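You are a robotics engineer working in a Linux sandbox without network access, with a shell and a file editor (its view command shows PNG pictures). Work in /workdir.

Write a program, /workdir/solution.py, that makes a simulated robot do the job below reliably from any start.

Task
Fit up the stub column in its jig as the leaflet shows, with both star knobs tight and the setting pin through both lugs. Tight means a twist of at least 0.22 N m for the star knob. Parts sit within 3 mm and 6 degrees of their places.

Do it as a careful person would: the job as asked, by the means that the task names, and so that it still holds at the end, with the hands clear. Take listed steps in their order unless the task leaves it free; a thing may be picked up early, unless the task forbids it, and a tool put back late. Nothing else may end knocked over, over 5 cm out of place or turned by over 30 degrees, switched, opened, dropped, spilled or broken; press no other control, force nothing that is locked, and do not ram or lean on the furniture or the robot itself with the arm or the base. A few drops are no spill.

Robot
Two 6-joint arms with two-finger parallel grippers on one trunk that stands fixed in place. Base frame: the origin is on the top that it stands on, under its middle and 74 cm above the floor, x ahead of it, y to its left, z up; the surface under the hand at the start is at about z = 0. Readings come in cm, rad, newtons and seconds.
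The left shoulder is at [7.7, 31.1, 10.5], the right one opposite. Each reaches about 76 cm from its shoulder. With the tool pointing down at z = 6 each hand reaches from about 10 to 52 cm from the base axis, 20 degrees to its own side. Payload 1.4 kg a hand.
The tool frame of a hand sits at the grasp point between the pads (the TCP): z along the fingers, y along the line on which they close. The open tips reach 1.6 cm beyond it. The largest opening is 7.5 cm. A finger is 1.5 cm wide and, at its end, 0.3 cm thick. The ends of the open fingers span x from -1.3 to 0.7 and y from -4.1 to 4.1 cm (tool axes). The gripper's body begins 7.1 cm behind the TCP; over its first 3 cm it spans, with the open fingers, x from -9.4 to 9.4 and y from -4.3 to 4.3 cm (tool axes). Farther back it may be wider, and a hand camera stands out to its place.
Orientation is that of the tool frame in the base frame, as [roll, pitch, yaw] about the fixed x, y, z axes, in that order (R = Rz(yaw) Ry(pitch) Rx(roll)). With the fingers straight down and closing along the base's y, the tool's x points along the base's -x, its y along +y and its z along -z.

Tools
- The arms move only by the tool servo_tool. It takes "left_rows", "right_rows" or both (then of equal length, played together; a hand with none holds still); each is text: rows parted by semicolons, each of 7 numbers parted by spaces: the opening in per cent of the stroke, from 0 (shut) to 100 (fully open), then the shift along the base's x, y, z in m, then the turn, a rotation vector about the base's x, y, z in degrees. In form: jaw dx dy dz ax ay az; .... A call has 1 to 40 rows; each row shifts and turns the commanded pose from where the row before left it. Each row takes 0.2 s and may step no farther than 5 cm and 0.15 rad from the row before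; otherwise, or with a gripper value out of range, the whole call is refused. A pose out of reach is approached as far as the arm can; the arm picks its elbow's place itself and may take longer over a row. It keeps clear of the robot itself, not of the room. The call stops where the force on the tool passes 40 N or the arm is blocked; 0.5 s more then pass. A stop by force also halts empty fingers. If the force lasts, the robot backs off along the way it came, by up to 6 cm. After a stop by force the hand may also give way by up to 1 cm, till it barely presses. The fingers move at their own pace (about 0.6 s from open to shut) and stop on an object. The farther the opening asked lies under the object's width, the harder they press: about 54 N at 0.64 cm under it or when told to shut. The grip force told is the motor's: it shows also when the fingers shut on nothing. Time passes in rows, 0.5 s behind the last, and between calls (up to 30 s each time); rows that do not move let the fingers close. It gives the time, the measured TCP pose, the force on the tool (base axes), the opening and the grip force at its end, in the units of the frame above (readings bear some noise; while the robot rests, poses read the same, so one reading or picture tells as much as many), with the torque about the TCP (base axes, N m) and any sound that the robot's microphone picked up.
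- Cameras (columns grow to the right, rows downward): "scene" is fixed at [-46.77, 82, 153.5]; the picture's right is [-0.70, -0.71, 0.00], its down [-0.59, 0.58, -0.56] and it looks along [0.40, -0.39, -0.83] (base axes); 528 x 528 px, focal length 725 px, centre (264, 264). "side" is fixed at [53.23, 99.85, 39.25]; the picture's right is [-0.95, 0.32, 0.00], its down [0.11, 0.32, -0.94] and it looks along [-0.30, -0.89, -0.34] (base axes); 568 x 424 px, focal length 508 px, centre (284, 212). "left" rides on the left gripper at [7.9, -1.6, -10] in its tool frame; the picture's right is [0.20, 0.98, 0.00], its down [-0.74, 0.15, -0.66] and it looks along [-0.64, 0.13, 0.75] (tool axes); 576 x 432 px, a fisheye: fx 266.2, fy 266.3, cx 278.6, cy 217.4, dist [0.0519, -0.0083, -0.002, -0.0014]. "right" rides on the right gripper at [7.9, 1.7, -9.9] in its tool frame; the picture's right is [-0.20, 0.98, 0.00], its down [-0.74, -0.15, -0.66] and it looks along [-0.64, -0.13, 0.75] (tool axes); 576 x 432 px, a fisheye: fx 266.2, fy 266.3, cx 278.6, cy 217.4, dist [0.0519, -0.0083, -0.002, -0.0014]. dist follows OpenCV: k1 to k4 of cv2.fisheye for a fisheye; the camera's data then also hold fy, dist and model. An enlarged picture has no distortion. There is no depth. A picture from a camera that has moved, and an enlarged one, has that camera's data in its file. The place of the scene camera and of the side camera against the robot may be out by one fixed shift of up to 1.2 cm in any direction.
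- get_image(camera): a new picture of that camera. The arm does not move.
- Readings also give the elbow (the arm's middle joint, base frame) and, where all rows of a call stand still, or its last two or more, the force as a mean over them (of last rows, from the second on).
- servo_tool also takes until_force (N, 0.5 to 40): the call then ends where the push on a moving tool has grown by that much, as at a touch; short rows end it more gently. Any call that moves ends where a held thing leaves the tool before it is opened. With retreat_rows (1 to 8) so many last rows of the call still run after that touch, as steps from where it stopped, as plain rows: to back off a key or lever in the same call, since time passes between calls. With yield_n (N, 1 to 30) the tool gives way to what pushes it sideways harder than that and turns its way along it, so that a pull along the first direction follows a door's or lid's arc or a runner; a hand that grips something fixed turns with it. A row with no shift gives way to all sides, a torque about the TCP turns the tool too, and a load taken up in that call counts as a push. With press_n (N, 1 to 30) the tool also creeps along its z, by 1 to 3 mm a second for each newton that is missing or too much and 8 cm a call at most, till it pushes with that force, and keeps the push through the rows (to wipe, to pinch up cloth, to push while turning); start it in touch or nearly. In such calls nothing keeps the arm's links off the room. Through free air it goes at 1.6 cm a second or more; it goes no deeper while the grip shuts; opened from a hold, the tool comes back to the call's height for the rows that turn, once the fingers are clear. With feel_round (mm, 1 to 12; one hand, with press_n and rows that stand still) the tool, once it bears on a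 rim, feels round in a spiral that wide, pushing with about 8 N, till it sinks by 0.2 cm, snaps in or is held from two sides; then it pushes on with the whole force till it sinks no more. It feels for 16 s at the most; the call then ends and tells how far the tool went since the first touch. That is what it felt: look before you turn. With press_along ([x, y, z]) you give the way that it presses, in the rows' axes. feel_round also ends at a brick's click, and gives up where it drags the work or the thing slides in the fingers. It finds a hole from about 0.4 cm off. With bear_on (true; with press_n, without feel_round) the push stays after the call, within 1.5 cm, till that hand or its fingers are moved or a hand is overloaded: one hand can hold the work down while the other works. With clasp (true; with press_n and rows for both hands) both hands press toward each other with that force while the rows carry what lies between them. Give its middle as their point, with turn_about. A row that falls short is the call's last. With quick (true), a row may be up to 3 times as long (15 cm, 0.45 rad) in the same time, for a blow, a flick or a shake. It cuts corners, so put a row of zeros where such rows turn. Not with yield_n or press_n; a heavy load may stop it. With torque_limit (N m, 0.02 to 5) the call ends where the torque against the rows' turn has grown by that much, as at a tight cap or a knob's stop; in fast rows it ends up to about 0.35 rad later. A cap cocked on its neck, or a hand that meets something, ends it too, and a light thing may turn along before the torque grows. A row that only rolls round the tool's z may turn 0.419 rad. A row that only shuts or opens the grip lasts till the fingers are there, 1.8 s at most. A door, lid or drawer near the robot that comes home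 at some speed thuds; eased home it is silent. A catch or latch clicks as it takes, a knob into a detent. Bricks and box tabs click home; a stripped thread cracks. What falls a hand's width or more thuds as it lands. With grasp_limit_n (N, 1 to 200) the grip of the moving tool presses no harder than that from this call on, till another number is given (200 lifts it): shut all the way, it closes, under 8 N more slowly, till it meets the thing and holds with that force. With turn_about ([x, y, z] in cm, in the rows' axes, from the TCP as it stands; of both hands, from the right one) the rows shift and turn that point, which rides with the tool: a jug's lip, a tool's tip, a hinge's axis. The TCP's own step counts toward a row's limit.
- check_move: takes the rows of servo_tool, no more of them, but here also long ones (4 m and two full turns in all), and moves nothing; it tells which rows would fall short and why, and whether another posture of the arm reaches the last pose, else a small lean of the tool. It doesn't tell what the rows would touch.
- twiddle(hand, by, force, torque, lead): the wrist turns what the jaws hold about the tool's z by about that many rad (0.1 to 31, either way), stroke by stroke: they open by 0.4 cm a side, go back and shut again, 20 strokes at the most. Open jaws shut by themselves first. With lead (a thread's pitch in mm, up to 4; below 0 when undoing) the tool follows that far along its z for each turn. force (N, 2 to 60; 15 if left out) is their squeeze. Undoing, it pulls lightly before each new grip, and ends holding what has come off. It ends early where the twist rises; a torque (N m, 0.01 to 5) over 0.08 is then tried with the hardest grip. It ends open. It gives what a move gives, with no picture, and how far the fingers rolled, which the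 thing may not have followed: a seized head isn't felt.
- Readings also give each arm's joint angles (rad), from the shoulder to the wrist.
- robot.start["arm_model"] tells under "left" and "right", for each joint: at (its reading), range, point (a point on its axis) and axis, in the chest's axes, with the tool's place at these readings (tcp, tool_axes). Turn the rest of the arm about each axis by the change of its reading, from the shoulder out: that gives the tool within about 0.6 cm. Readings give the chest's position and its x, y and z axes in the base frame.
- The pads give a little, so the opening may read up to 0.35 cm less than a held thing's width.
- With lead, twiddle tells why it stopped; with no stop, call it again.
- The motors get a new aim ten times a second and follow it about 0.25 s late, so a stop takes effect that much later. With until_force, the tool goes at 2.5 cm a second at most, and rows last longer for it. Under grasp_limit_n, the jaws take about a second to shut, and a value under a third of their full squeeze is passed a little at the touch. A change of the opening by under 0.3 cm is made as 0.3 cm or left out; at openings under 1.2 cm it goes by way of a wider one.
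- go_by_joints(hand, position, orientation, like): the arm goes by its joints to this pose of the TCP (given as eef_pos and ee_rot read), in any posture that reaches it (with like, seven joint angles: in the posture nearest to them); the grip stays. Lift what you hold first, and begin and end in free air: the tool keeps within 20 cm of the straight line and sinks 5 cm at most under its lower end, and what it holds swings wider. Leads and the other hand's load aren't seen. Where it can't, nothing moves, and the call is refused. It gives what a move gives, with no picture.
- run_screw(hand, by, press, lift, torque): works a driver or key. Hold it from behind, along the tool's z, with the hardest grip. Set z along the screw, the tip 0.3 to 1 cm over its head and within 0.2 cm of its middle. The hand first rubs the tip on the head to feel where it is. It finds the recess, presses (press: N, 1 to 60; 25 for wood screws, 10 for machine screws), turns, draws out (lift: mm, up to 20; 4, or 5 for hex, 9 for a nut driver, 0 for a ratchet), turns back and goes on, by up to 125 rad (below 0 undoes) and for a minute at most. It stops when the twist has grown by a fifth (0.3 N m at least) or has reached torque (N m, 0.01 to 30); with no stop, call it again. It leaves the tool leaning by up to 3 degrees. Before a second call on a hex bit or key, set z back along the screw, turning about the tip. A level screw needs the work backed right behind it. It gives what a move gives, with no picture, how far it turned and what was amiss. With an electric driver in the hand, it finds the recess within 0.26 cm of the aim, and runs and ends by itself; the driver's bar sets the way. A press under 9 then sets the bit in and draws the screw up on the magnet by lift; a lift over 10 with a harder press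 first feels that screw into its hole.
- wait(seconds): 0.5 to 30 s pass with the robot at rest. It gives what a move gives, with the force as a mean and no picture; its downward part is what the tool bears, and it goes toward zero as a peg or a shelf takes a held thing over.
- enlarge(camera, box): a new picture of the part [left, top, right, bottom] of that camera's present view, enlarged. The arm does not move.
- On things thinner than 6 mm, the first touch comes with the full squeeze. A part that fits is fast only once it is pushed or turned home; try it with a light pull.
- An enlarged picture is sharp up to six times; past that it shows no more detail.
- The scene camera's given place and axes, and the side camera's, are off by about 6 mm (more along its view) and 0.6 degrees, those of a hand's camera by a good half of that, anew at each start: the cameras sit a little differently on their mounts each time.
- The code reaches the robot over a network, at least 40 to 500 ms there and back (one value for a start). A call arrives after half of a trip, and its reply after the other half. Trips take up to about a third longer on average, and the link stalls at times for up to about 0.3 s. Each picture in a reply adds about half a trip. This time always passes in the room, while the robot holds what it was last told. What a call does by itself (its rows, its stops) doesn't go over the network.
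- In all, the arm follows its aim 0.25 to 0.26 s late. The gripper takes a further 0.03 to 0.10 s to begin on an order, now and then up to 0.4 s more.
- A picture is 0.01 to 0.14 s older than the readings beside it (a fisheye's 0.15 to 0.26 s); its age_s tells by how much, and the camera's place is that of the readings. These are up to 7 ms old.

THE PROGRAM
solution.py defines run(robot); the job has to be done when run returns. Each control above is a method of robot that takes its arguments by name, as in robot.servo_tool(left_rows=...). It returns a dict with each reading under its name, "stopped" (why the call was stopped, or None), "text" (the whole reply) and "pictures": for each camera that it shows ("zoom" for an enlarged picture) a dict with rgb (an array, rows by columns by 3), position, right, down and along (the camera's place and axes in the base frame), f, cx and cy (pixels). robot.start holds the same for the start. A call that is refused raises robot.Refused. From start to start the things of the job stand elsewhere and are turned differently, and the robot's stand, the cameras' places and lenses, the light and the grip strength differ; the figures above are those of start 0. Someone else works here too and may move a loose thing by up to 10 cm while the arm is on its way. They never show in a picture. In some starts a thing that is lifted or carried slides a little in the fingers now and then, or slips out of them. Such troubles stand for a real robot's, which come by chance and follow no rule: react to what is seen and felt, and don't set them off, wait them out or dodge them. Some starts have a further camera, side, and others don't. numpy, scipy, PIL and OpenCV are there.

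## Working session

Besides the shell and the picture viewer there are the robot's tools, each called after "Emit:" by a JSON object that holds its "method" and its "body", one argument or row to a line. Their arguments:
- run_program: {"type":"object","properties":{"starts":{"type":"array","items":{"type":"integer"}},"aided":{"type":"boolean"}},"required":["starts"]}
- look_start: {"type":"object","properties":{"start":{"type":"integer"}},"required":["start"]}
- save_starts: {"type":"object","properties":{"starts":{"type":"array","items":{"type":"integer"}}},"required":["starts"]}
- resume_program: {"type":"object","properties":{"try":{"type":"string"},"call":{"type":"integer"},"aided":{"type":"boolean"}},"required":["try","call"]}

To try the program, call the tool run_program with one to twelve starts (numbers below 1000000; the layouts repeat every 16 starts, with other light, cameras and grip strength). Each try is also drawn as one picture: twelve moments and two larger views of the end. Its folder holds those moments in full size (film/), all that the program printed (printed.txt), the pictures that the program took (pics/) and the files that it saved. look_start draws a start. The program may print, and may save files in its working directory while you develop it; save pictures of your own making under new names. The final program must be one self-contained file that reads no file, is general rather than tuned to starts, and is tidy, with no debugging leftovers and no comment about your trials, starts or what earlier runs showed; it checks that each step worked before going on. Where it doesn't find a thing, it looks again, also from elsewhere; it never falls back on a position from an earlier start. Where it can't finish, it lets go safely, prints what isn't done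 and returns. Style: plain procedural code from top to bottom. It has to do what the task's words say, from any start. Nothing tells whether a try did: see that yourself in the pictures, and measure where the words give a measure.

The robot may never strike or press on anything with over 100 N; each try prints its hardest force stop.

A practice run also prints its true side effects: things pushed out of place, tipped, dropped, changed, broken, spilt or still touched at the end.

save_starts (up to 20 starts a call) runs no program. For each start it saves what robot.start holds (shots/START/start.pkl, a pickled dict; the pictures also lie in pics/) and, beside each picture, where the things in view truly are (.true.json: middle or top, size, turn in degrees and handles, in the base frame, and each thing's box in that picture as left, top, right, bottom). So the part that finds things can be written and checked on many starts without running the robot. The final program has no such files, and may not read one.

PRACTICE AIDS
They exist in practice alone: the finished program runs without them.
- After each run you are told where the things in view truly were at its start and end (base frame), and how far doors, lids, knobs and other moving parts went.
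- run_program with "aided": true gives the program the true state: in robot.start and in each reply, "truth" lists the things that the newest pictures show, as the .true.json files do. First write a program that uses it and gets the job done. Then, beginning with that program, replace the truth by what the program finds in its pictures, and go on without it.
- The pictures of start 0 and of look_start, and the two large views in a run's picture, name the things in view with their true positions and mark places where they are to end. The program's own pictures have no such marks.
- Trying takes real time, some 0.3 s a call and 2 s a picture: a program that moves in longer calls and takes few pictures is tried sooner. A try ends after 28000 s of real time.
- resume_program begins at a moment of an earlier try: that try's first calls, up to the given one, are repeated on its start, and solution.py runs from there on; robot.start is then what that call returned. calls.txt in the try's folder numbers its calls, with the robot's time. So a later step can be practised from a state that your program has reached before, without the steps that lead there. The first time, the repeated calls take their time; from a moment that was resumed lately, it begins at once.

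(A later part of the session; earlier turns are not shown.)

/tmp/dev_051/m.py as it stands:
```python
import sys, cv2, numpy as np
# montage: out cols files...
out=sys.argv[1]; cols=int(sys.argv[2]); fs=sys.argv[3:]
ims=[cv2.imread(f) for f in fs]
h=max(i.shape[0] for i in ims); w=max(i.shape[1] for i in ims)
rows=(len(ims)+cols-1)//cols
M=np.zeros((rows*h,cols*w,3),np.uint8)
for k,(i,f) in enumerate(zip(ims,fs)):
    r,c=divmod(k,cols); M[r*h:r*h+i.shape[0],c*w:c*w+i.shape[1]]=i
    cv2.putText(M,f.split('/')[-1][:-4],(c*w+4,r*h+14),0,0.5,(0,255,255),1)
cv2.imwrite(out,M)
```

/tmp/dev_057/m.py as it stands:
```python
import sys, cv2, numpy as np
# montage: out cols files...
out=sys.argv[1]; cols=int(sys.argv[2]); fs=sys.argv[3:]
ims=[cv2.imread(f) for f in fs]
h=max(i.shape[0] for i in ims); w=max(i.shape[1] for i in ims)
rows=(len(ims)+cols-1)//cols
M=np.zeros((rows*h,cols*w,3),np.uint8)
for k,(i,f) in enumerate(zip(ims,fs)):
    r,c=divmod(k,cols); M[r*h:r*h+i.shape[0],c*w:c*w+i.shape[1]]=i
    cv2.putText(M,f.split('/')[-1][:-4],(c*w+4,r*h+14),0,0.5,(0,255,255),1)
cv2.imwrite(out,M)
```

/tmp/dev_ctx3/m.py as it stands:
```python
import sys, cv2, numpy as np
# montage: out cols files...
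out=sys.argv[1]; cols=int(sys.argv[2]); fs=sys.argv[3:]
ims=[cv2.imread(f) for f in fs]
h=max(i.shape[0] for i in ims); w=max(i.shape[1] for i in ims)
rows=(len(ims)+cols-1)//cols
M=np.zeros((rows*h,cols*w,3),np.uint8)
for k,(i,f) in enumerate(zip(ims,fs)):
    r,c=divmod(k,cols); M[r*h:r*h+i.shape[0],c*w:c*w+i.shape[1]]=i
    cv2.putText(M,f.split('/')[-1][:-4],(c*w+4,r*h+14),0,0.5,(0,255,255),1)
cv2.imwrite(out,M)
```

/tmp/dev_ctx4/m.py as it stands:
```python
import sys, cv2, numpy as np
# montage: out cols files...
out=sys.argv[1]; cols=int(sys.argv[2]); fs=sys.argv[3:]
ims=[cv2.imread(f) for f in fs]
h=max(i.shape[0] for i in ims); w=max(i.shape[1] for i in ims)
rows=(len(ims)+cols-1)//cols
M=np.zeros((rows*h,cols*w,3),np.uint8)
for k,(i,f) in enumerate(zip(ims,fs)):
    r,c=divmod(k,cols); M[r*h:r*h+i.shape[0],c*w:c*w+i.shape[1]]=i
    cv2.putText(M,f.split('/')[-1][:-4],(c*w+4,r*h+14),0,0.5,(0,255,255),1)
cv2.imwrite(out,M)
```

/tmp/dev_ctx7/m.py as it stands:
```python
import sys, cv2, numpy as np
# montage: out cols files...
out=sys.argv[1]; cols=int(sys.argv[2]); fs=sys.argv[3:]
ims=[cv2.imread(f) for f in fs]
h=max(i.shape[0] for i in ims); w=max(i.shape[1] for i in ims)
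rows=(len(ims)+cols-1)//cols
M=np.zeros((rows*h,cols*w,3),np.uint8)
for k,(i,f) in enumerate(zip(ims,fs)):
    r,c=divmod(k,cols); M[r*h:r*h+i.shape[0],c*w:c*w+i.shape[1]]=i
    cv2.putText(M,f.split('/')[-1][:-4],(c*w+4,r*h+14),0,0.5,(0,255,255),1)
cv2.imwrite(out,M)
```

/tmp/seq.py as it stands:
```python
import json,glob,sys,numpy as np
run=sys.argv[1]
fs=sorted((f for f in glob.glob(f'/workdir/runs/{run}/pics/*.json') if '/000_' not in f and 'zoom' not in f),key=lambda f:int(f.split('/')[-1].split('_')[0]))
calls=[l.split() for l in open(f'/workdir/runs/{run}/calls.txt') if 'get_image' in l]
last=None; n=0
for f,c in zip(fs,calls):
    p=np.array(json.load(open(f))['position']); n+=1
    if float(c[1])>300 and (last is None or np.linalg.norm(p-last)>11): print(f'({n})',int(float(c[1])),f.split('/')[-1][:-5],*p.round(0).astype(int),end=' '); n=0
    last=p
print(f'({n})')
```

```bash
cd /workdir/runs; python /tmp/seq.py 057_start523 | cut -c1-420; ls 057_start523/pics | grep png | awk -F_ '$1>=490 && $1<=560' | tr '\n' ' '; python ../dev/m.py /tmp/a.png 4 $(ls 057_start523/pics/*left.png | awk -F'[/_]' '$4>=495 && $4<=535' | head -8) 058_start533/pics/770_left.png 058_start533/pics/778_left.png 058_start535/pics/294_left.png 057_start525/pics/731_left.png
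```

```text
(37) 309 174_left 24 29 19 (5) 346 199_left 0 58 16 (5) 382 225_left 38 27 20 (6) 431 261_left 11 44 16 (5) 471 285_left 24 23 19 (7) 525 325_left 46 27 18 (5) 562 349_left 34 27 20 (3) 591 367_left 30 40 19 (1) 602 372_left 41 30 24 (14) 968 510_left 36 -18 17 (1) 979 519_left 38 -6 29 (2) 998 527_left 25 -11 19 (1) 1018 533_left 38 9 26 (3) 1030 543_left 37 -15 20 (7) 1074 577_left 25 11 23 (19) 1465 732_left 48 60
492_left.png 510_left.png 511_zoom.png 519_left.png 523_left.png 524_zoom.png 527_left.png 528_zoom.png 533_left.png 535_left.png 537_left.png 538_zoom.png 543_left.png 544_zoom.png 549_left.png 550_zoom.png 553_left.png 554_zoom.png 557_left.png 558_zoom.png 
```

View /tmp/a.png

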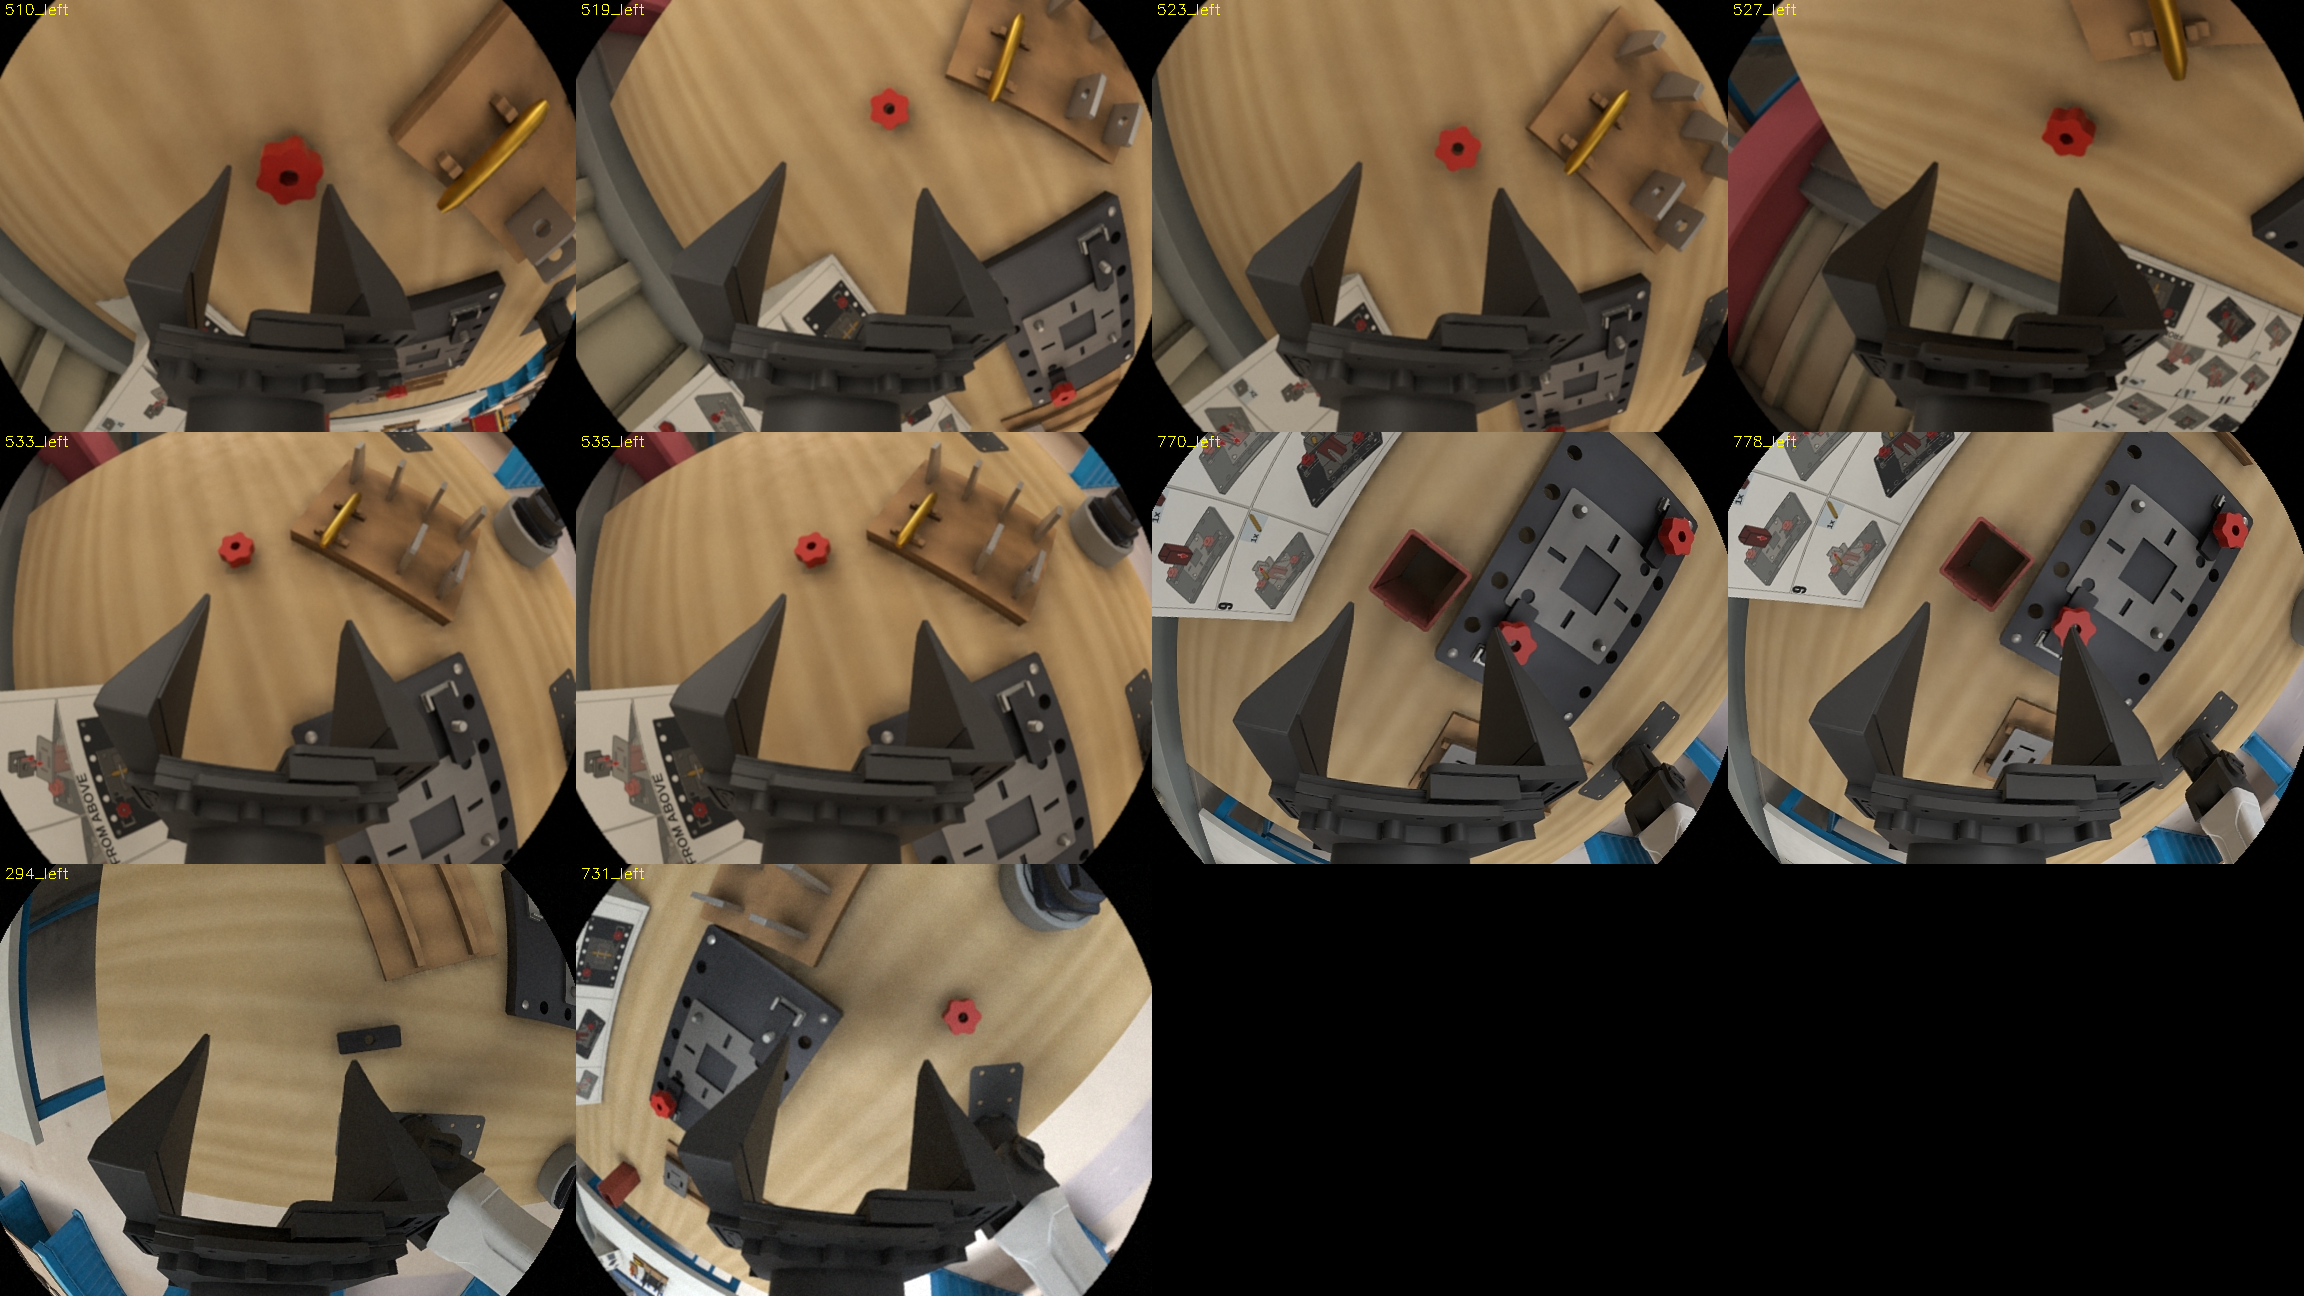

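```bash
cd /workdir; f=$(grep -l "passed its limit at 40" runs/0[45]*/log.txt); echo $f; for g in $f; do grep -B14 -A8 "passed its limit at 40" $g | grep -v "moved" | cut -c1-330 | head -30; done; awk '$1>=486 && $1<=500' runs/057_start523/calls.txt | tr '\n' ';'; grep -n "get_image" runs/057_start523/calls.txt | awk '$2>955 && $2<990'
```

```text
runs/045_start427/log.txt runs/050_start443/log.txt
AGAIN knob 2 knob 2 0.26 0.67 -83.79 149.55
look 72 knob 2 kno2=0.67/547 hand [ 0.    0.   -0.01 -0.12  0.34 -0.  ]
  miss 0.49 0.87
look 73 knob 2 kno2=0.67/579 hand [-0.04  0.06 -0.14  0.01  0.07  0.  ]
  miss 0.41 0.42
look 74 knob 2 kno2=0.68/575 hand [-0.04  0.04 -0.11  0.08 -0.18  0.01]
  miss 0.3 0.38
  shut 3.27
look 75 knob 2 kno2=0.67/466 hand [-0.    0.02 -0.07 -0.18 -0.03  0.  ]
  gripped [-0.31 -0.   -0.01  0.38  0.18  0.31]
STOP left stopped in row 3 (left hand): the force on the tool passed its limit at 40 N (the readings are from after the stop); the commanded pose is now the measured one [3.4, -5.3, 1.0] [39.49, -12.54, 4.02]
TROUBLE something is in the way of the left hand stopped in row 3 (left hand): the force on the tool passed its limit at 40 N (the readings are from after the stop); the commanded pose is now the measured one 69]
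chest position: [0.02, -0.0, 10.49]
chest axes: [[1.0, 0.0, 0.0], [0.0, 1.0, 0.0], [0.0, 0.0, 1.0]]
stops so far: 1, the hardest at 40 N
stopped in row 3 (left hand): the force on the tool passed its limit at 40 N (the readings are from after the stop); the commanded pose is now the measured one
== checkpoint trouble 0 call 497 time 1006.9 MB 432
   slide 0.25 0.63 65.3 67.94
   slide 0.55 0.12 -92.01 67.94
   slide 0.85 0.11 -93.63 67.94
   slide 1.15 0.09 -101.5 67.94
   slide 1.45 0.18 -75.56 67.94
   slide 1.75 0.19 -68.98 67.94
   slide 2.05 0.03 -121.19 67.94
look 69 knob 1 kno1=0.67/533 hand [-0.    0.    0.    0.02  0.06 -0.  ]
  miss 0.63 0.45
look 70 knob 1 kno1=0.66/581 hand [-0.02  0.02 -0.1   0.05 -0.03  0.01]
  miss 0.36 0.11
look 71 knob 1 kno1=0.67/583 hand [-0.06  0.05 -0.07 -0.01 -0.15 -0.  ]
  miss 0.4 0.38
AGAIN knob 1 knob 1 0.15 0.65 -142.5 150.31
look 72 knob 1 kno1=0.65/590 hand [-0.    0.   -0.    0.06 -0.04  0.  ]
TROUBLE the left hand does not get to the knob 1 None 
== checkpoint trouble 0 call 496 time 859.5 MB 420
STOP left stopped in row 4 (left hand): the force on the tool passed its limit at 40 N (the readings are from after the stop); the commanded pose is now the measured one [-4.6, 6.6, 1.6] [39.61, -12.55, 4.66]
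look 73 knob 1 kno1=0.81/65 hand [-0.07 -0.13 -0.15  0.22  0.13 -0.02]
look 74 knob 1 kno1=0.74/409 hand [ 0.01 -0.04 -0.15  0.49  0.06  0.01]
PICK knob 1 left lean -14 cost 6.71 t 871.5
look 75 knob 1 kno1=0.75/471 hand [ 0.06 -0.03 -0.17  1.54 -0.    0.  ]
  miss 3.05 3.27
486 1022.8 s enlarge;487 1026.3 s servo_tool;488 1028.7 s servo_tool;489 1030.2 s wait;490 1030.5 s get_image;491 1031.3 s enlarge;492 1033.0 s servo_tool;493 1034.6 s servo_tool;494 1036.3 s servo_tool;495 1037.6 s wait;496 1037.9 s get_image;497 1038.5 s enlarge;498 1040.3 s servo_tool;499 1041.7 s wait;500 1042.0 s get_image;459:459 968.1 s get_image
467:467 979.9 s get_image
471:471 985.9 s get_image
```

```bash
cd /workdir; md5sum solution.py final.py dev/final_057.py; wc -l solution.py; ls | head -50; ls dev
```

```text
7e586f1ab813b13c4ddd014c9a98e824  solution.py
7e586f1ab813b13c4ddd014c9a98e824  final.py
7e586f1ab813b13c4ddd014c9a98e824  dev/final_057.py
2649 solution.py
__pycache__
dev
final.py
pics
runs
shots
solution.py
start0
A
D
G
L
S
T
__pycache__
arm.py
base.py
build.py
c_fit.py
c_model.py
dbg.py
devtools.py
drawb.py
drawl.py
drops.py
final_051.py
final_057.py
find.py
full.py
geo.py
handle.py
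head.txt
kin.py
lugs.py
m.py
m_fing.py
m_fing2.py
m_hold.py
m_jig.py
m_more.py
m_rest.py
m_sole.py
meas.py
parts.py
pins.py
plan.py
posts.py
rp.py
see.py
sub.py
t1.py
t10.py
t2.py
t3.py
t4.py
t5.py
t6.py
t7.py
t8.py
t9.py
track.py
two.py
why.py
```

```bash
cd /workdir; sed -n 1,330p solution.py
```

```text
"""Fits up the stub column: sole, straps, star knobs, post, gussets, head, lugs and setting pin.

The hand cameras find each thing by fitting its known edges to their pictures. The same fits calibrate the arms
on the jig, guide every grip and every seating, and check each step. Lengths are in cm and angles in degrees,
but for joint angles and twists, which are in rad.
"""
import contextlib
import itertools
import os

os.environ['OPENBLAS_NUM_THREADS'] = '1'

import cv2
import numpy as np
from scipy.optimize import least_squares
from scipy.spatial.transform import Rotation

cv2.setNumThreads(1)


# ---------------------------------------------------------------- poses (cm, degrees)

def pose(position=(0, 0, 0), rotation=None):
    M = np.eye(4)
    M[:3, 3] = position
    if rotation is not None:
        M[:3, :3] = rotation
    return M


def shift(x=0.0, y=0.0, z=0.0):
    return pose((x, y, z))


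def turn(axis, degrees):
    return pose(rotation=Rotation.from_euler(axis, degrees, degrees=True).as_matrix())


def flat(x, y, z, yaw):
    return shift(x, y, z) @ turn('z', yaw)


def inverse(M):
    return pose(-M[:3, :3].T @ M[:3, 3], M[:3, :3].T)


def apply(M, points):
    return np.asarray(points, float) @ M[:3, :3].T + M[:3, 3]


def from_twist(v):
    return pose(v[:3], Rotation.from_rotvec(v[3:]).as_matrix())


def to_twist(M):
    return np.r_[M[:3, 3], Rotation.from_matrix(M[:3, :3]).as_rotvec()]


def yaw_of(M):
    return np.degrees(np.arctan2(M[1, 0], M[0, 0]))


def wrap(angle, period=360.0):
    return (angle + period / 2) % period - period / 2


def unit(v):
    return v / (np.linalg.norm(v, axis=-1, keepdims=True) + 1e-12)


# ---------------------------------------------------------------- cameras

def camera_pose(picture):
    u, _, vt = np.linalg.svd(np.array([picture['right'], picture['down'], picture['along']], float).T)
    return pose(picture['position'], u @ vt)


def project(picture, P):
    """Pixels of points given in the camera's own frame."""
    if 'dist' not in picture:
        return picture['f'] * P[..., :2] / np.maximum(P[..., 2:], 1e-3) + (picture['cx'], picture['cy'])
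    r = np.hypot(P[..., 0], P[..., 1]) + 1e-9
    angle = np.minimum(np.arctan2(r, P[..., 2]), 1.5)
    k, a = picture['dist'], angle * angle
    scale = angle * (1 + a * (k[0] + a * (k[1] + a * (k[2] + a * k[3])))) / r
    return P[..., :2] * scale[..., None] * (picture['f'], picture['fy']) + (picture['cx'], picture['cy'])


def sight(picture, pixels):
    """Unit rays of pixels, in the camera's own frame."""
    xy = (np.asarray(pixels, float) - (picture['cx'], picture['cy'])) / (picture['f'], picture.get('fy', picture['f']))
    if 'dist' not in picture:
        return unit(np.concatenate([xy, np.ones_like(xy[..., :1])], -1))
    r = np.linalg.norm(xy, axis=-1, keepdims=True) + 1e-9
    angle, k = r.copy(), picture['dist']
    for _ in range(8):
        a = angle * angle
        angle = r / (1 + a * (k[0] + a * (k[1] + a * (k[2] + a * k[3]))))
    return np.concatenate([xy / r * np.sin(angle), np.cos(angle)], -1)


def on_level(picture, camera, pixels, z):
    d = sight(picture, pixels) @ camera[:3, :3].T
    return camera[:3, 3] + d * ((z - camera[2, 3]) / np.minimum(d[..., 2], -1e-3))[..., None]


# ---------------------------------------------------------------- solids

def solid(faces):
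    """A mesh from plane faces; each is a list of loops, the outer one anticlockwise from outside."""
    triangles, owner, normals, sides = [], [], [], {}
    for loops in faces:
        outer = np.array(loops[0], float)
        normal = unit(np.cross(outer, np.roll(outer, -1, 0)).sum(0))
        for loop in loops:
            loop = np.array(loop, float)
            for i in range(1, len(loop) - 1):
                triangles.append(loop[[0, i, i + 1]])
                owner.append(len(normals))
            for a, b in zip(loop, np.roll(loop, -1, 0)):
                key = frozenset((tuple(a.round(6)), tuple(b.round(6))))
                sides.setdefault(key, [a, b]).append(normal)
        normals.append(normal)
    edges = np.array([s for s in sides.values() if len(s) == 4])
    return {'triangles': np.array(triangles), 'owner': np.array(owner), 'normals': np.array(normals)[owner],
            'edges': edges[:, :2], 'beside': edges[:, 2:]}


def anticlockwise(outline):
    p = np.array(outline, float)
    q = np.roll(p, -1, 0)
    return p if (p[:, 0] * q[:, 1] - p[:, 1] * q[:, 0]).sum() > 0 else p[::-1]


def prism(outline, z0, z1, holes=()):
    loops = [anticlockwise(outline)] + [anticlockwise(h)[::-1] for h in holes]
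    faces = [[[(x, y, z1) for x, y in loop] for loop in loops], [[(x, y, z0) for x, y in loop[::-1]] for loop in loops]]
    for loop in loops:
        for a, b in zip(loop, np.roll(loop, -1, 0)):
            faces.append([[(*a, z0), (*b, z0), (*b, z1), (*a, z1)]])
    return solid(faces)


def loft(rings):
    """A solid through rings of points, each anticlockwise about the way to the next."""
    faces = [[rings[0][::-1]], [rings[-1]]]
    for low, high in zip(rings, rings[1:]):
        for i in range(len(low)):
            faces.append([[low[i - 1], low[i], high[i], high[i - 1]]])
    return solid(faces)


def circle(x, y, radius, n=20):
    a = np.arange(n) * 2 * np.pi / n
    return np.c_[x + radius * np.cos(a), y + radius * np.sin(a)]


def oblong(x, y, length, width, chamfer=0.0):
    a, b, c = length / 2, width / 2, chamfer
    if not c:
        return np.array([(-a, -b), (a, -b), (a, b), (-a, b)]) + (x, y)
    return np.array([(c - a, -b), (a - c, -b), (a, c - b), (a, b - c), (a - c, b), (c - a, b), (-a, b - c), (-a, c - b)]) + (x, y)


def lathe(x, y, profile, n=20):
    return loft([[(*p, z) for p in circle(x, y, radius, n)] for radius, z in profile])


def moved(mesh, M):
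    R = M[:3, :3].T
    return dict(mesh, triangles=apply(M, mesh['triangles']), edges=apply(M, mesh['edges']),
                normals=mesh['normals'] @ R, beside=mesh['beside'] @ R)


def joined(meshes):
    first = np.cumsum([0] + [m['owner'][-1] + 1 for m in meshes])
    whole = {key: np.concatenate([m[key] for m in meshes]) for key in ('triangles', 'normals', 'edges', 'beside')}
    return dict(whole, owner=np.concatenate([m['owner'] + n for m, n in zip(meshes, first)]))


def hidden(points, mesh, eye, slack=0.04):
    """Which points the mesh hides from the eye; all three are in one frame."""
    corners = mesh['triangles'] - eye
    depth = np.einsum('ij,ij->i', corners[:, 0], mesh['normals'])
    front = depth < 0
    covered = np.zeros(len(points), bool)
    if not front.any() or not len(points):
        return covered
    corners, normals, depth = corners[front], mesh['normals'][front], depth[front]
    distance = np.linalg.norm(points - eye, axis=1)
    rays = (points - eye) / distance[:, None]
    spokes = unit(corners.reshape(-1, 3))
    middle = unit(spokes.mean(0))
    cone = (spokes @ middle).min()
    near = np.flatnonzero(rays @ middle >= (cone if cone > 0 else -1))
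    rays = rays[near] + (1.1e-6, 2.3e-6, 0.7e-6)
    above = sum((rays @ np.cross(corners[:, i - 1], corners[:, i]).T > 0).astype(np.int8) for i in range(3))
    starts = np.flatnonzero(np.diff(mesh['owner'][front], prepend=-1))
    winding = np.add.reduceat((above == 0).astype(np.int8) - (above == 3), starts, axis=1)
    reach = depth[starts] / np.minimum(rays @ normals[starts].T, -1e-9)
    covered[near] = ((winding != 0) & (reach < distance[near, None] - slack)).any(1)
    return covered


# ---------------------------------------------------------------- the arms

SIDE = {'left': 1.0, 'right': -1.0}
DOWN = pose(rotation=np.diag([-1.0, 1.0, -1.0]))
UPPER_ARM, FOREARM, WRIST = 26.4, (24.5, 6.0), 7.4
DRAWN = {hand: {'foot': np.array([6, 30 * side, 10.5]), 'pads': np.array([-4.4, 0, -16.63])} for hand, side in SIDE.items()}
PARKED = {hand: np.array([0.5 * side, -0.35, 1.75, 1.2, 0, 0]) for hand, side in SIDE.items()}
LOWEST = np.array([-2.5, -1.536, 0.035, -1.536, -1.536, -2.06])
HIGHEST = np.array([2.5, 2.059, 3.054, 1.536, 1.536, 2.06])


def spin(axis, angle):
    i, j = (axis + 1) % 3, (axis + 2) % 3
    M = np.zeros(np.shape(angle) + (4, 4))
    M[..., axis, axis] = M[..., 3, 3] = 1
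    M[..., i, i] = M[..., j, j] = np.cos(angle)
    M[..., j, i] = np.sin(angle)
    M[..., i, j] = -M[..., j, i]
    return M


def links(arm, q):
    """The frames of the six joints and of the tool, for one set of angles or for many."""
    frames = [pose(arm['foot']) @ spin(2, q[..., 0])]
    frames.append(frames[-1] @ shift(2) @ spin(1, q[..., 1]))
    frames.append(frames[-1] @ shift(z=UPPER_ARM) @ spin(1, q[..., 2] - np.pi / 2))
    frames.append(frames[-1] @ shift(FOREARM[0], 0, FOREARM[1]) @ spin(1, q[..., 3] - np.pi / 2))
    frames.append(frames[-1] @ shift(z=-WRIST) @ spin(0, q[..., 4]))
    frames.append(frames[-1] @ spin(2, q[..., 5]))
    return frames + [frames[-1] @ pose(arm['pads']) @ DOWN]


def jacobian(arm, q):
    frames = links(arm, q)
    axes = np.array([frame[:3, axis] for frame, axis in zip(frames, (2, 1, 1, 1, 0, 2))])
    levers = frames[-1][:3, 3] - np.array([frame[:3, 3] for frame in frames[:6]])
    return np.vstack([np.cross(axes, levers).T, axes.T])


def joints_for(arm, tool):
    """The joint angles for a tool pose, limits aside; None beyond the arm's length."""
    wrist = tool @ DOWN @ pose(-arm['pads'])
    x, y, z = wrist[:3, 3] - arm['foot']
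    yaw = np.arctan2(y, x)
    R = spin(2, -yaw)[:3, :3] @ wrist[:3, :3]
    pitch = np.arctan2(R[0, 2], R[2, 2])
    r, z = np.hypot(x, y) - 2 + WRIST * np.sin(pitch), z + WRIST * np.cos(pitch)
    forearm = np.hypot(*FOREARM)
    cosine = (r * r + z * z - UPPER_ARM ** 2 - forearm ** 2) / (2 * UPPER_ARM * forearm)
    if abs(cosine) > 1:
        return None
    bend = np.arccos(cosine)
    shoulder = np.arctan2(r, z) - np.arctan2(forearm * np.sin(bend), UPPER_ARM + forearm * cosine)
    elbow = bend + np.arctan2(FOREARM[1], FOREARM[0])
    return np.array([yaw, shoulder, elbow, pitch + np.pi - shoulder - elbow,
                     -np.arcsin(np.clip(R[1, 2], -1, 1)), np.arctan2(R[1, 0], R[1, 1])])


def aimed(position, heading, lean=0.0):
    """A tool pose whose camera looks toward the heading; the fingers lean forward from straight down."""
    return flat(*position, heading) @ turn('y', -lean) @ DOWN


def tool_read(reply, hand):
    return pose(reply[hand + '_eef_pos'], Rotation.from_euler('xyz', reply[hand + '_ee_rot']).as_matrix())


# ---------------------------------------------------------------- fitting edges of known shapes to pictures
# A scene maps names to nodes. A node stands at a pose in its parent's frame and may be moved by the fit;
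# its doubt is a 6 x 6 root of the covariance of that pose.

ROUNDING = 0.012


def doubt(x=0.0, y=0.0, z=0.0, roll=0.0, pitch=0.0, yaw=0.0):
    return np.diag([x, y, z, *np.radians([roll, pitch, yaw])])


def node(parent, at, mesh=None, root=None, traced=True):
    return {'parent': parent, 'at': at, 'mesh': mesh, 'root': root, 'traced': traced, 'u': np.zeros(6)}


def lineage(scene, name):
    return [] if name is None else [name] + lineage(scene, scene[name]['parent'])


def local(n):
    return n['at'] if n['root'] is None else n['at'] @ from_twist(n['root'] @ n['u'])


def placed(scene, name):
    return np.eye(4) if name is None else placed(scene, scene[name]['parent']) @ local(scene[name])


def gradients(picture, blur):
    """Colour gradients of the picture, in units of what counts as a clear edge."""
    store = picture.setdefault('gradients', {})
    if blur not in store:
        image = cv2.GaussianBlur(16 * np.sqrt(picture['rgb'].astype(np.float32) + 6), (0, 0), blur)
        gx, gy = cv2.Sobel(image, -1, 1, 0), cv2.Sobel(image, -1, 0, 1)
        grain = np.median(np.linalg.norm(gx[::5, ::5], axis=2))
        clear = max(3.5 * grain, 36 / (blur + 0.5))
        store[blur] = gx / clear, gy / clear
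    return store[blur]


def in_picture(picture, pixels, border=3):
    height, width = picture['rgb'].shape[:2]
    inside = ((pixels > border) & (pixels < (width - border, height - border))).all(-1)
    if 'dist' in picture:
        inside &= np.linalg.norm(pixels - (picture['cx'], picture['cy']), axis=-1) < 1.03 * picture['f']
    return inside


def edge_points(picture, mesh, M, spacing):
    """Points along the mesh's edges that face the camera, with their ways, in the mesh's frame, and their edges' numbers."""
    edges, beside = mesh['edges'], mesh['beside']
    facing = np.einsum('ijk,ik->ij', beside, inverse(M)[:3, 3] - edges.mean(1)) > 0
    sharp = np.einsum('ij,ij->i', beside[:, 0], beside[:, 1]) < 0.8
    edges = edges[np.where(sharp, facing.any(1), facing[:, 0] != facing[:, 1])]
    ends = unit(apply(M, edges))
    length = picture['f'] * np.linalg.norm(ends[:, 1] - ends[:, 0], axis=1) / spacing
    marks = np.arange(0.5, length.sum())
    which = np.searchsorted(np.cumsum(length), marks)
    part = (np.cumsum(length)[which] - marks) / length[which]
    way = edges[which, 1] - edges[which, 0]
```

```bash
cd /workdir; ls runs | tail -30; for r in runs/*start427 runs/*start443 runs/*start523; do echo == $r; ls $r | head -20; ls $r/pics | wc -l; done; cat /tmp/seq.py | head -40
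```

```text
052_start435
052_start443
052_start514
053_start443
054_start514
055_start450
055_start451
055_start454
055_start456
055_start457
055_start459
055_start460
055_start461
056_start461
057_start520
057_start521
057_start522
057_start523
057_start524
057_start525
057_start530
057_start531
058_start526
058_start527
058_start528
058_start529
058_start532
058_start533
058_start534
058_start535
== runs/045_start427
calls.txt
cell_carriedgusset1.pkl
cell_carriedgusset2.pkl
cell_carriedgusset3.pkl
cell_carriedgusset4.pkl
cell_carriedhead.pkl
cell_carriedknob1.pkl
cell_carriedknob2.pkl
cell_carriedlug1.pkl
cell_carriedlug2.pkl
cell_carriedpin.pkl
cell_carriedpost.pkl
cell_carriedsole.pkl
cell_carriedstrap1.pkl
cell_carriedstrap2.pkl
cell_gusset1.pkl
cell_gusset2.pkl
cell_gusset3.pkl
cell_gusset4.pkl
cell_head.pkl
1116
== runs/052_start427
calls.txt
cell_carried.pkl
cell_carriedhead.pkl
cell_carriedpost.pkl
cell_carriedsole.pkl
cell_head.pkl
cell_trouble0.pkl
cell_trouble1.pkl
cell_trouble2.pkl
film
film.png
log.txt
pics
printed.txt
snaps
solution.py
774
== runs/050_start443
calls.txt
cell_carriedgusset1.pkl
cell_carriedgusset2.pkl
cell_carriedgusset3.pkl
cell_carriedgusset4.pkl
cell_carriedhead.pkl
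cell_carriedknob1.pkl
cell_carriedknob2.pkl
cell_carriedlug1.pkl
cell_carriedlug2.pkl
cell_carriedpin.pkl
cell_carriedpost.pkl
cell_carriedsole.pkl
cell_carriedstrap1.pkl
cell_carriedstrap2.pkl
cell_gusset1.pkl
cell_gusset2.pkl
cell_gusset3.pkl
cell_gusset4.pkl
cell_head.pkl
1136
== runs/052_start443
calls.txt
cell_carriedsole.pkl
cell_fail.pkl
cell_trouble0.pkl
cell_trouble1.pkl
cell_trouble2.pkl
film
film.png
log.txt
pics
printed.txt
snaps
solution.py
606
== runs/053_start443
calls.txt
cell_carriedpost.pkl
cell_fail.pkl
cell_trouble10.pkl
cell_trouble11.pkl
cell_trouble3.pkl
cell_trouble4.pkl
cell_trouble5.pkl
cell_trouble6.pkl
cell_trouble7.pkl
cell_trouble8.pkl
cell_trouble9.pkl
film
film.png
log.txt
pics
printed.txt
snaps
solution.py
784
== runs/057_start523
calls.txt
film
film.png
pics
printed.txt
solution.py
1174
import json,glob,sys,numpy as np
run=sys.argv[1]
fs=sorted((f for f in glob.glob(f'/workdir/runs/{run}/pics/*.json') if '/000_' not in f and 'zoom' not in f),key=lambda f:int(f.split('/')[-1].split('_')[0]))
calls=[l.split() for l in open(f'/workdir/runs/{run}/calls.txt') if 'get_image' in l]
last=None; n=0
for f,c in zip(fs,calls):
    p=np.array(json.load(open(f))['position']); n+=1
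    if float(c[1])>300 and (last is None or np.linalg.norm(p-last)>11): print(f'({n})',int(float(c[1])),f.split('/')[-1][:-5],*p.round(0).astype(int),end=' '); n=0
    last=p
print(f'({n})')
```

```bash
cd /workdir; grep -n "^def \|^class \|^# ---" solution.py
```

```text
21:# ---------------------------------------------------------------- poses (cm, degrees)
23:def pose(position=(0, 0, 0), rotation=None):
31:def shift(x=0.0, y=0.0, z=0.0):
35:def turn(axis, degrees):
39:def flat(x, y, z, yaw):
43:def inverse(M):
47:def apply(M, points):
51:def from_twist(v):
55:def to_twist(M):
59:def yaw_of(M):
63:def wrap(angle, period=360.0):
67:def unit(v):
71:# ---------------------------------------------------------------- cameras
73:def camera_pose(picture):
78:def project(picture, P):
89:def sight(picture, pixels):
102:def on_level(picture, camera, pixels, z):
107:# ---------------------------------------------------------------- solids
109:def solid(faces):
129:def anticlockwise(outline):
135:def prism(outline, z0, z1, holes=()):
144:def loft(rings):
153:def circle(x, y, radius, n=20):
158:def oblong(x, y, length, width, chamfer=0.0):
165:def lathe(x, y, profile, n=20):
169:def moved(mesh, M):
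175:def joined(meshes):
181:def hidden(points, mesh, eye, slack=0.04):
205:# ---------------------------------------------------------------- the arms
216:def spin(axis, angle):
226:def links(arm, q):
237:def jacobian(arm, q):
244:def joints_for(arm, tool):
263:def aimed(position, heading, lean=0.0):
268:def tool_read(reply, hand):
272:# ---------------------------------------------------------------- fitting edges of known shapes to pictures
279:def doubt(x=0.0, y=0.0, z=0.0, roll=0.0, pitch=0.0, yaw=0.0):
283:def node(parent, at, mesh=None, root=None, traced=True):
287:def lineage(scene, name):
291:def local(n):
295:def placed(scene, name):
299:def gradients(picture, blur):
311:def in_picture(picture, pixels, border=3):
319:def edge_points(picture, mesh, M, spacing):
337:def outline(scene, picture, camera, spacing):
361:def edges_near(picture, pixels, normals, radius):
382:def fit(scene, views, radii, spacing=5):
436:def edge_maps(picture, blur):
453:def search(scene, name, picture, camera, blurs=(6, 4, 2.5, 1.5, 1), count=1500):
489:# ---------------------------------------------------------------- the shapes of things
497:def jig_mesh():
509:def holder_mesh():
518:def rest_mesh():
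522:def sole_mesh():
528:def head_mesh():
536:def post_mesh():
540:def knob_mesh():
547:def tabbed(profile, tab, holes=()):
564:def middle_of(kind):
569:def skin(kind, M):
574:def block(x, y, length, width, low, high, frame=np.eye(4)):
597:def fingers_mesh(opening, spare=0.0):
609:# ---------------------------------------------------------------- keeping clear
622:class Trouble(Exception):
626:def other(hand):
630:def kind_of(name):
634:def hand_balls(hand, opening):
648:def thing_balls(kind, M):
658:def carried(frames, balls):
664:def joints_read(cell, hand):
669:def joints_now(cell, hand):
673:def tool_now(cell, hand):
680:def hand_blocks(hand, opening, tool):
689:def arm_blocks(cell, hand, q):
695:def obstacles(cell, hand=None, without=()):
706:def gaps_to(frame, half, points):
712:def gaps_round(frames, balls, blocks):
720:def clearance(cell, hand, q, balls, blocks):
730:def leeway(arm, q):
738:def elbow_bend(arm, tool):
744:def load_balls(cell, hand):
752:def between(a, b, step=0.04):
756:def route(cell, hand, goal):
798:# ---------------------------------------------------------------- moving
800:def step_between(a, b):
805:def servo(cell, hand, steps, **options):
819:def eased(count):
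825:def travel(cell, hand, goal):
846:def come_to_rest(cell, hand):
855:def step_to(cell, hand, tool):
864:def glide(cell, hand, tool, speed=1.0, **options):
871:def sweep(cell, hand, tools, **options):
881:def rise(cell, hand, height, rows=3):
885:def miss(cell, hand, tool, point=(0, 0, 0)):
891:def held_up(cell, hand, start, sent, most):
899:def settle(cell, hand, tool, within=0.1, point=(0, 0, 0), tries=6):
919:def open_to(cell, hand, opening, **options):
925:# ---------------------------------------------------------------- looking
927:def new_cell(robot):
940:def wide_picture(cell, hand):
945:def close_picture(cell, hand, points):
955:def share(n):
960:def calibrate_mount(cell, hand):
973:def viewpoint(cell, hand, target, distance, roll=None, sides=None):
994:def view(cell, target, distance, hands=SIDE, roll=None, sides=None):
1011:def tool_of(cell, seen):
1015:def park(cell, hand):
1020:# ---------------------------------------------------------------- finding things on the bench
1040:def colour_maps(cell, seen):
1061:def plan_view(cell, views, colour, level):
1073:def bench_top(cell):
1082:def taken(cell, without=()):
1091:def candidates(cell, views, kind, count, without=()):
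1116:def scene_of(cell, hand, tool, opening, things, unsure):
1125:def calibrate_joints(cell, jig):
1159:def group(cell, name, M):
1165:def confirm(cell, views, name, M):
1182:# ---------------------------------------------------------------- choosing hands and grips
1184:def sine(degrees):
1188:def toe(lean):
1193:def grip(kind, end, heading, lean, width, spare, cost, lying=np.eye(4), roll=0):
1268:def station(parent, at, **marks):
1282:def where(cell, place):
1286:def lifted(kind, place, M, more=0.0):
1294:def reach_cost(cell, hand, kind, place, g, way):
1313:def crowding_cost(cell, hand, q, g, blocks):
1321:def ways_at(cell, name, place, holds, alikes=None):
1337:def cheapest(here, there):
1342:def bare_spots(cell, name, radius, near):
1355:def bench_stops(cell, name, goal):
1362:def holds_of(grips):
1366:def present_hold(cell, name):
1372:def choose(cell, name, goal, stops=None):
1405:def takings(kind, giver, held):
1417:def choose_rescue(cell, name):
1431:def choose_fetch(cell, name):
1439:def choose_drag(cell, name):
1470:def next_move(cell, name, goal, stops, stuck):
1484:def choose_meeting(cell, name, goal):
1513:# ---------------------------------------------------------------- close looks
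1523:def in_own_frame(at, root):
1529:def corners_of(things, name):
1533:def put(things, name, parent, at, homed=True):
1538:def attach(things, name, parent):
1542:def home_of(n):
1546:def loosen(n, root):
1551:def tab_evidence(scene, picture):
1576:def turn_tabs(post, scene, picture):
1595:def merit(n):
1599:def better(scene, second, name):
1604:def second_try(scene, views, name, root, judged):
1618:def follow_slide(scene, views, name):
1630:def levelled(M, before):
1635:def surroundings(cell, hand, anchor, unsure):
1649:def look(cell, hand, focus, points=None, unsure=None, rough=False):
1702:def still_held(cell, name):
1707:def look_at_load(cell, name):
1718:def inspect(cell, name, unsure=None):
1728:# ---------------------------------------------------------------- the first look round
1730:def locate(cell, name, views):
1748:def survey(cell):
1785:# ---------------------------------------------------------------- finding a lost thing
1790:def look_round(cell, target, distance, sides=None):
1803:def strange(cell, scene, picture, kind, width):
1821:def strange_spots(cell, scene, kind, size, near):
1837:def guesses(kind, picture, eye, spot):
1864:def fit_stray(kind, M, sights, standing):
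1880:def lying_at(cell, kind, M):
1898:def recognise(cell, name, spot, size):
1930:def hunt(cell, name, lost_at):
1954:def find_tray(cell, tray):
1968:def seek(cell, name, places):
1985:# ---------------------------------------------------------------- picking up
1987:def hover(cell, hand, tools):
1995:def reach_for(cell, name, hand, g, way, unsure=None, place=None):
2029:def grasp(cell, name, hand, g, way):
2043:def pick(cell, name, plan):
2059:def hand_over(cell, name, goal):
2073:# ---------------------------------------------------------------- setting down
2084:def goal_of(cell, plan):
2088:def off_goal(cell, name, plan):
2093:def holding_at(cell, name, plan, M):
2098:def look_at_place(cell, name, plan, rough=False):
2114:def carry(cell, name, plan):
2131:def line_up(cell, name, plan, M, within, point=(0, 0, 0)):
2146:def tilted(key, level):
2150:def lead(cell, name, plan, keys, level=0.0):
2157:def seat(cell, name, plan, attempt):
2189:def lower(cell, hand, most):
2202:def drag(cell, name, plan):
2220:def stand(cell, name, plan):
2227:def let_go(cell, name, plan, short=np.eye(4)):
2247:# ---------------------------------------------------------------- the knobs
2252:def twist(cell, hand, axis, degrees, **options):
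2258:def start_thread(cell, name, plan):
2276:def tighten(cell, hand, axis):
2286:def run_down(cell, name, goal, hand, g, way):
2320:def screw_down(cell, name, goal):
2334:# ---------------------------------------------------------------- the pin
2344:def thread_pin(cell, name, plan):
2380:def touch(cell, name, place, grips, alikes):
2391:def right_lug(cell, name):
2402:def push_pin(cell):
2429:def leans_of(things):
2433:def upset(cell):
2464:def lugs_ready(cell):
2478:def true_up(cell):
2501:# ---------------------------------------------------------------- the job
2503:def back_off(cell, hand):
2509:def set_aside(cell, name):
2522:def fetch(cell, name, plan):
2535:def recover(cell, name, plan, source):
2556:def deliver(cell, name, plan):
2571:def bring(cell, name, goal, stops):
2605:def steps_left(cell):
2611:def fit_up(cell):
2637:def run(robot):
```

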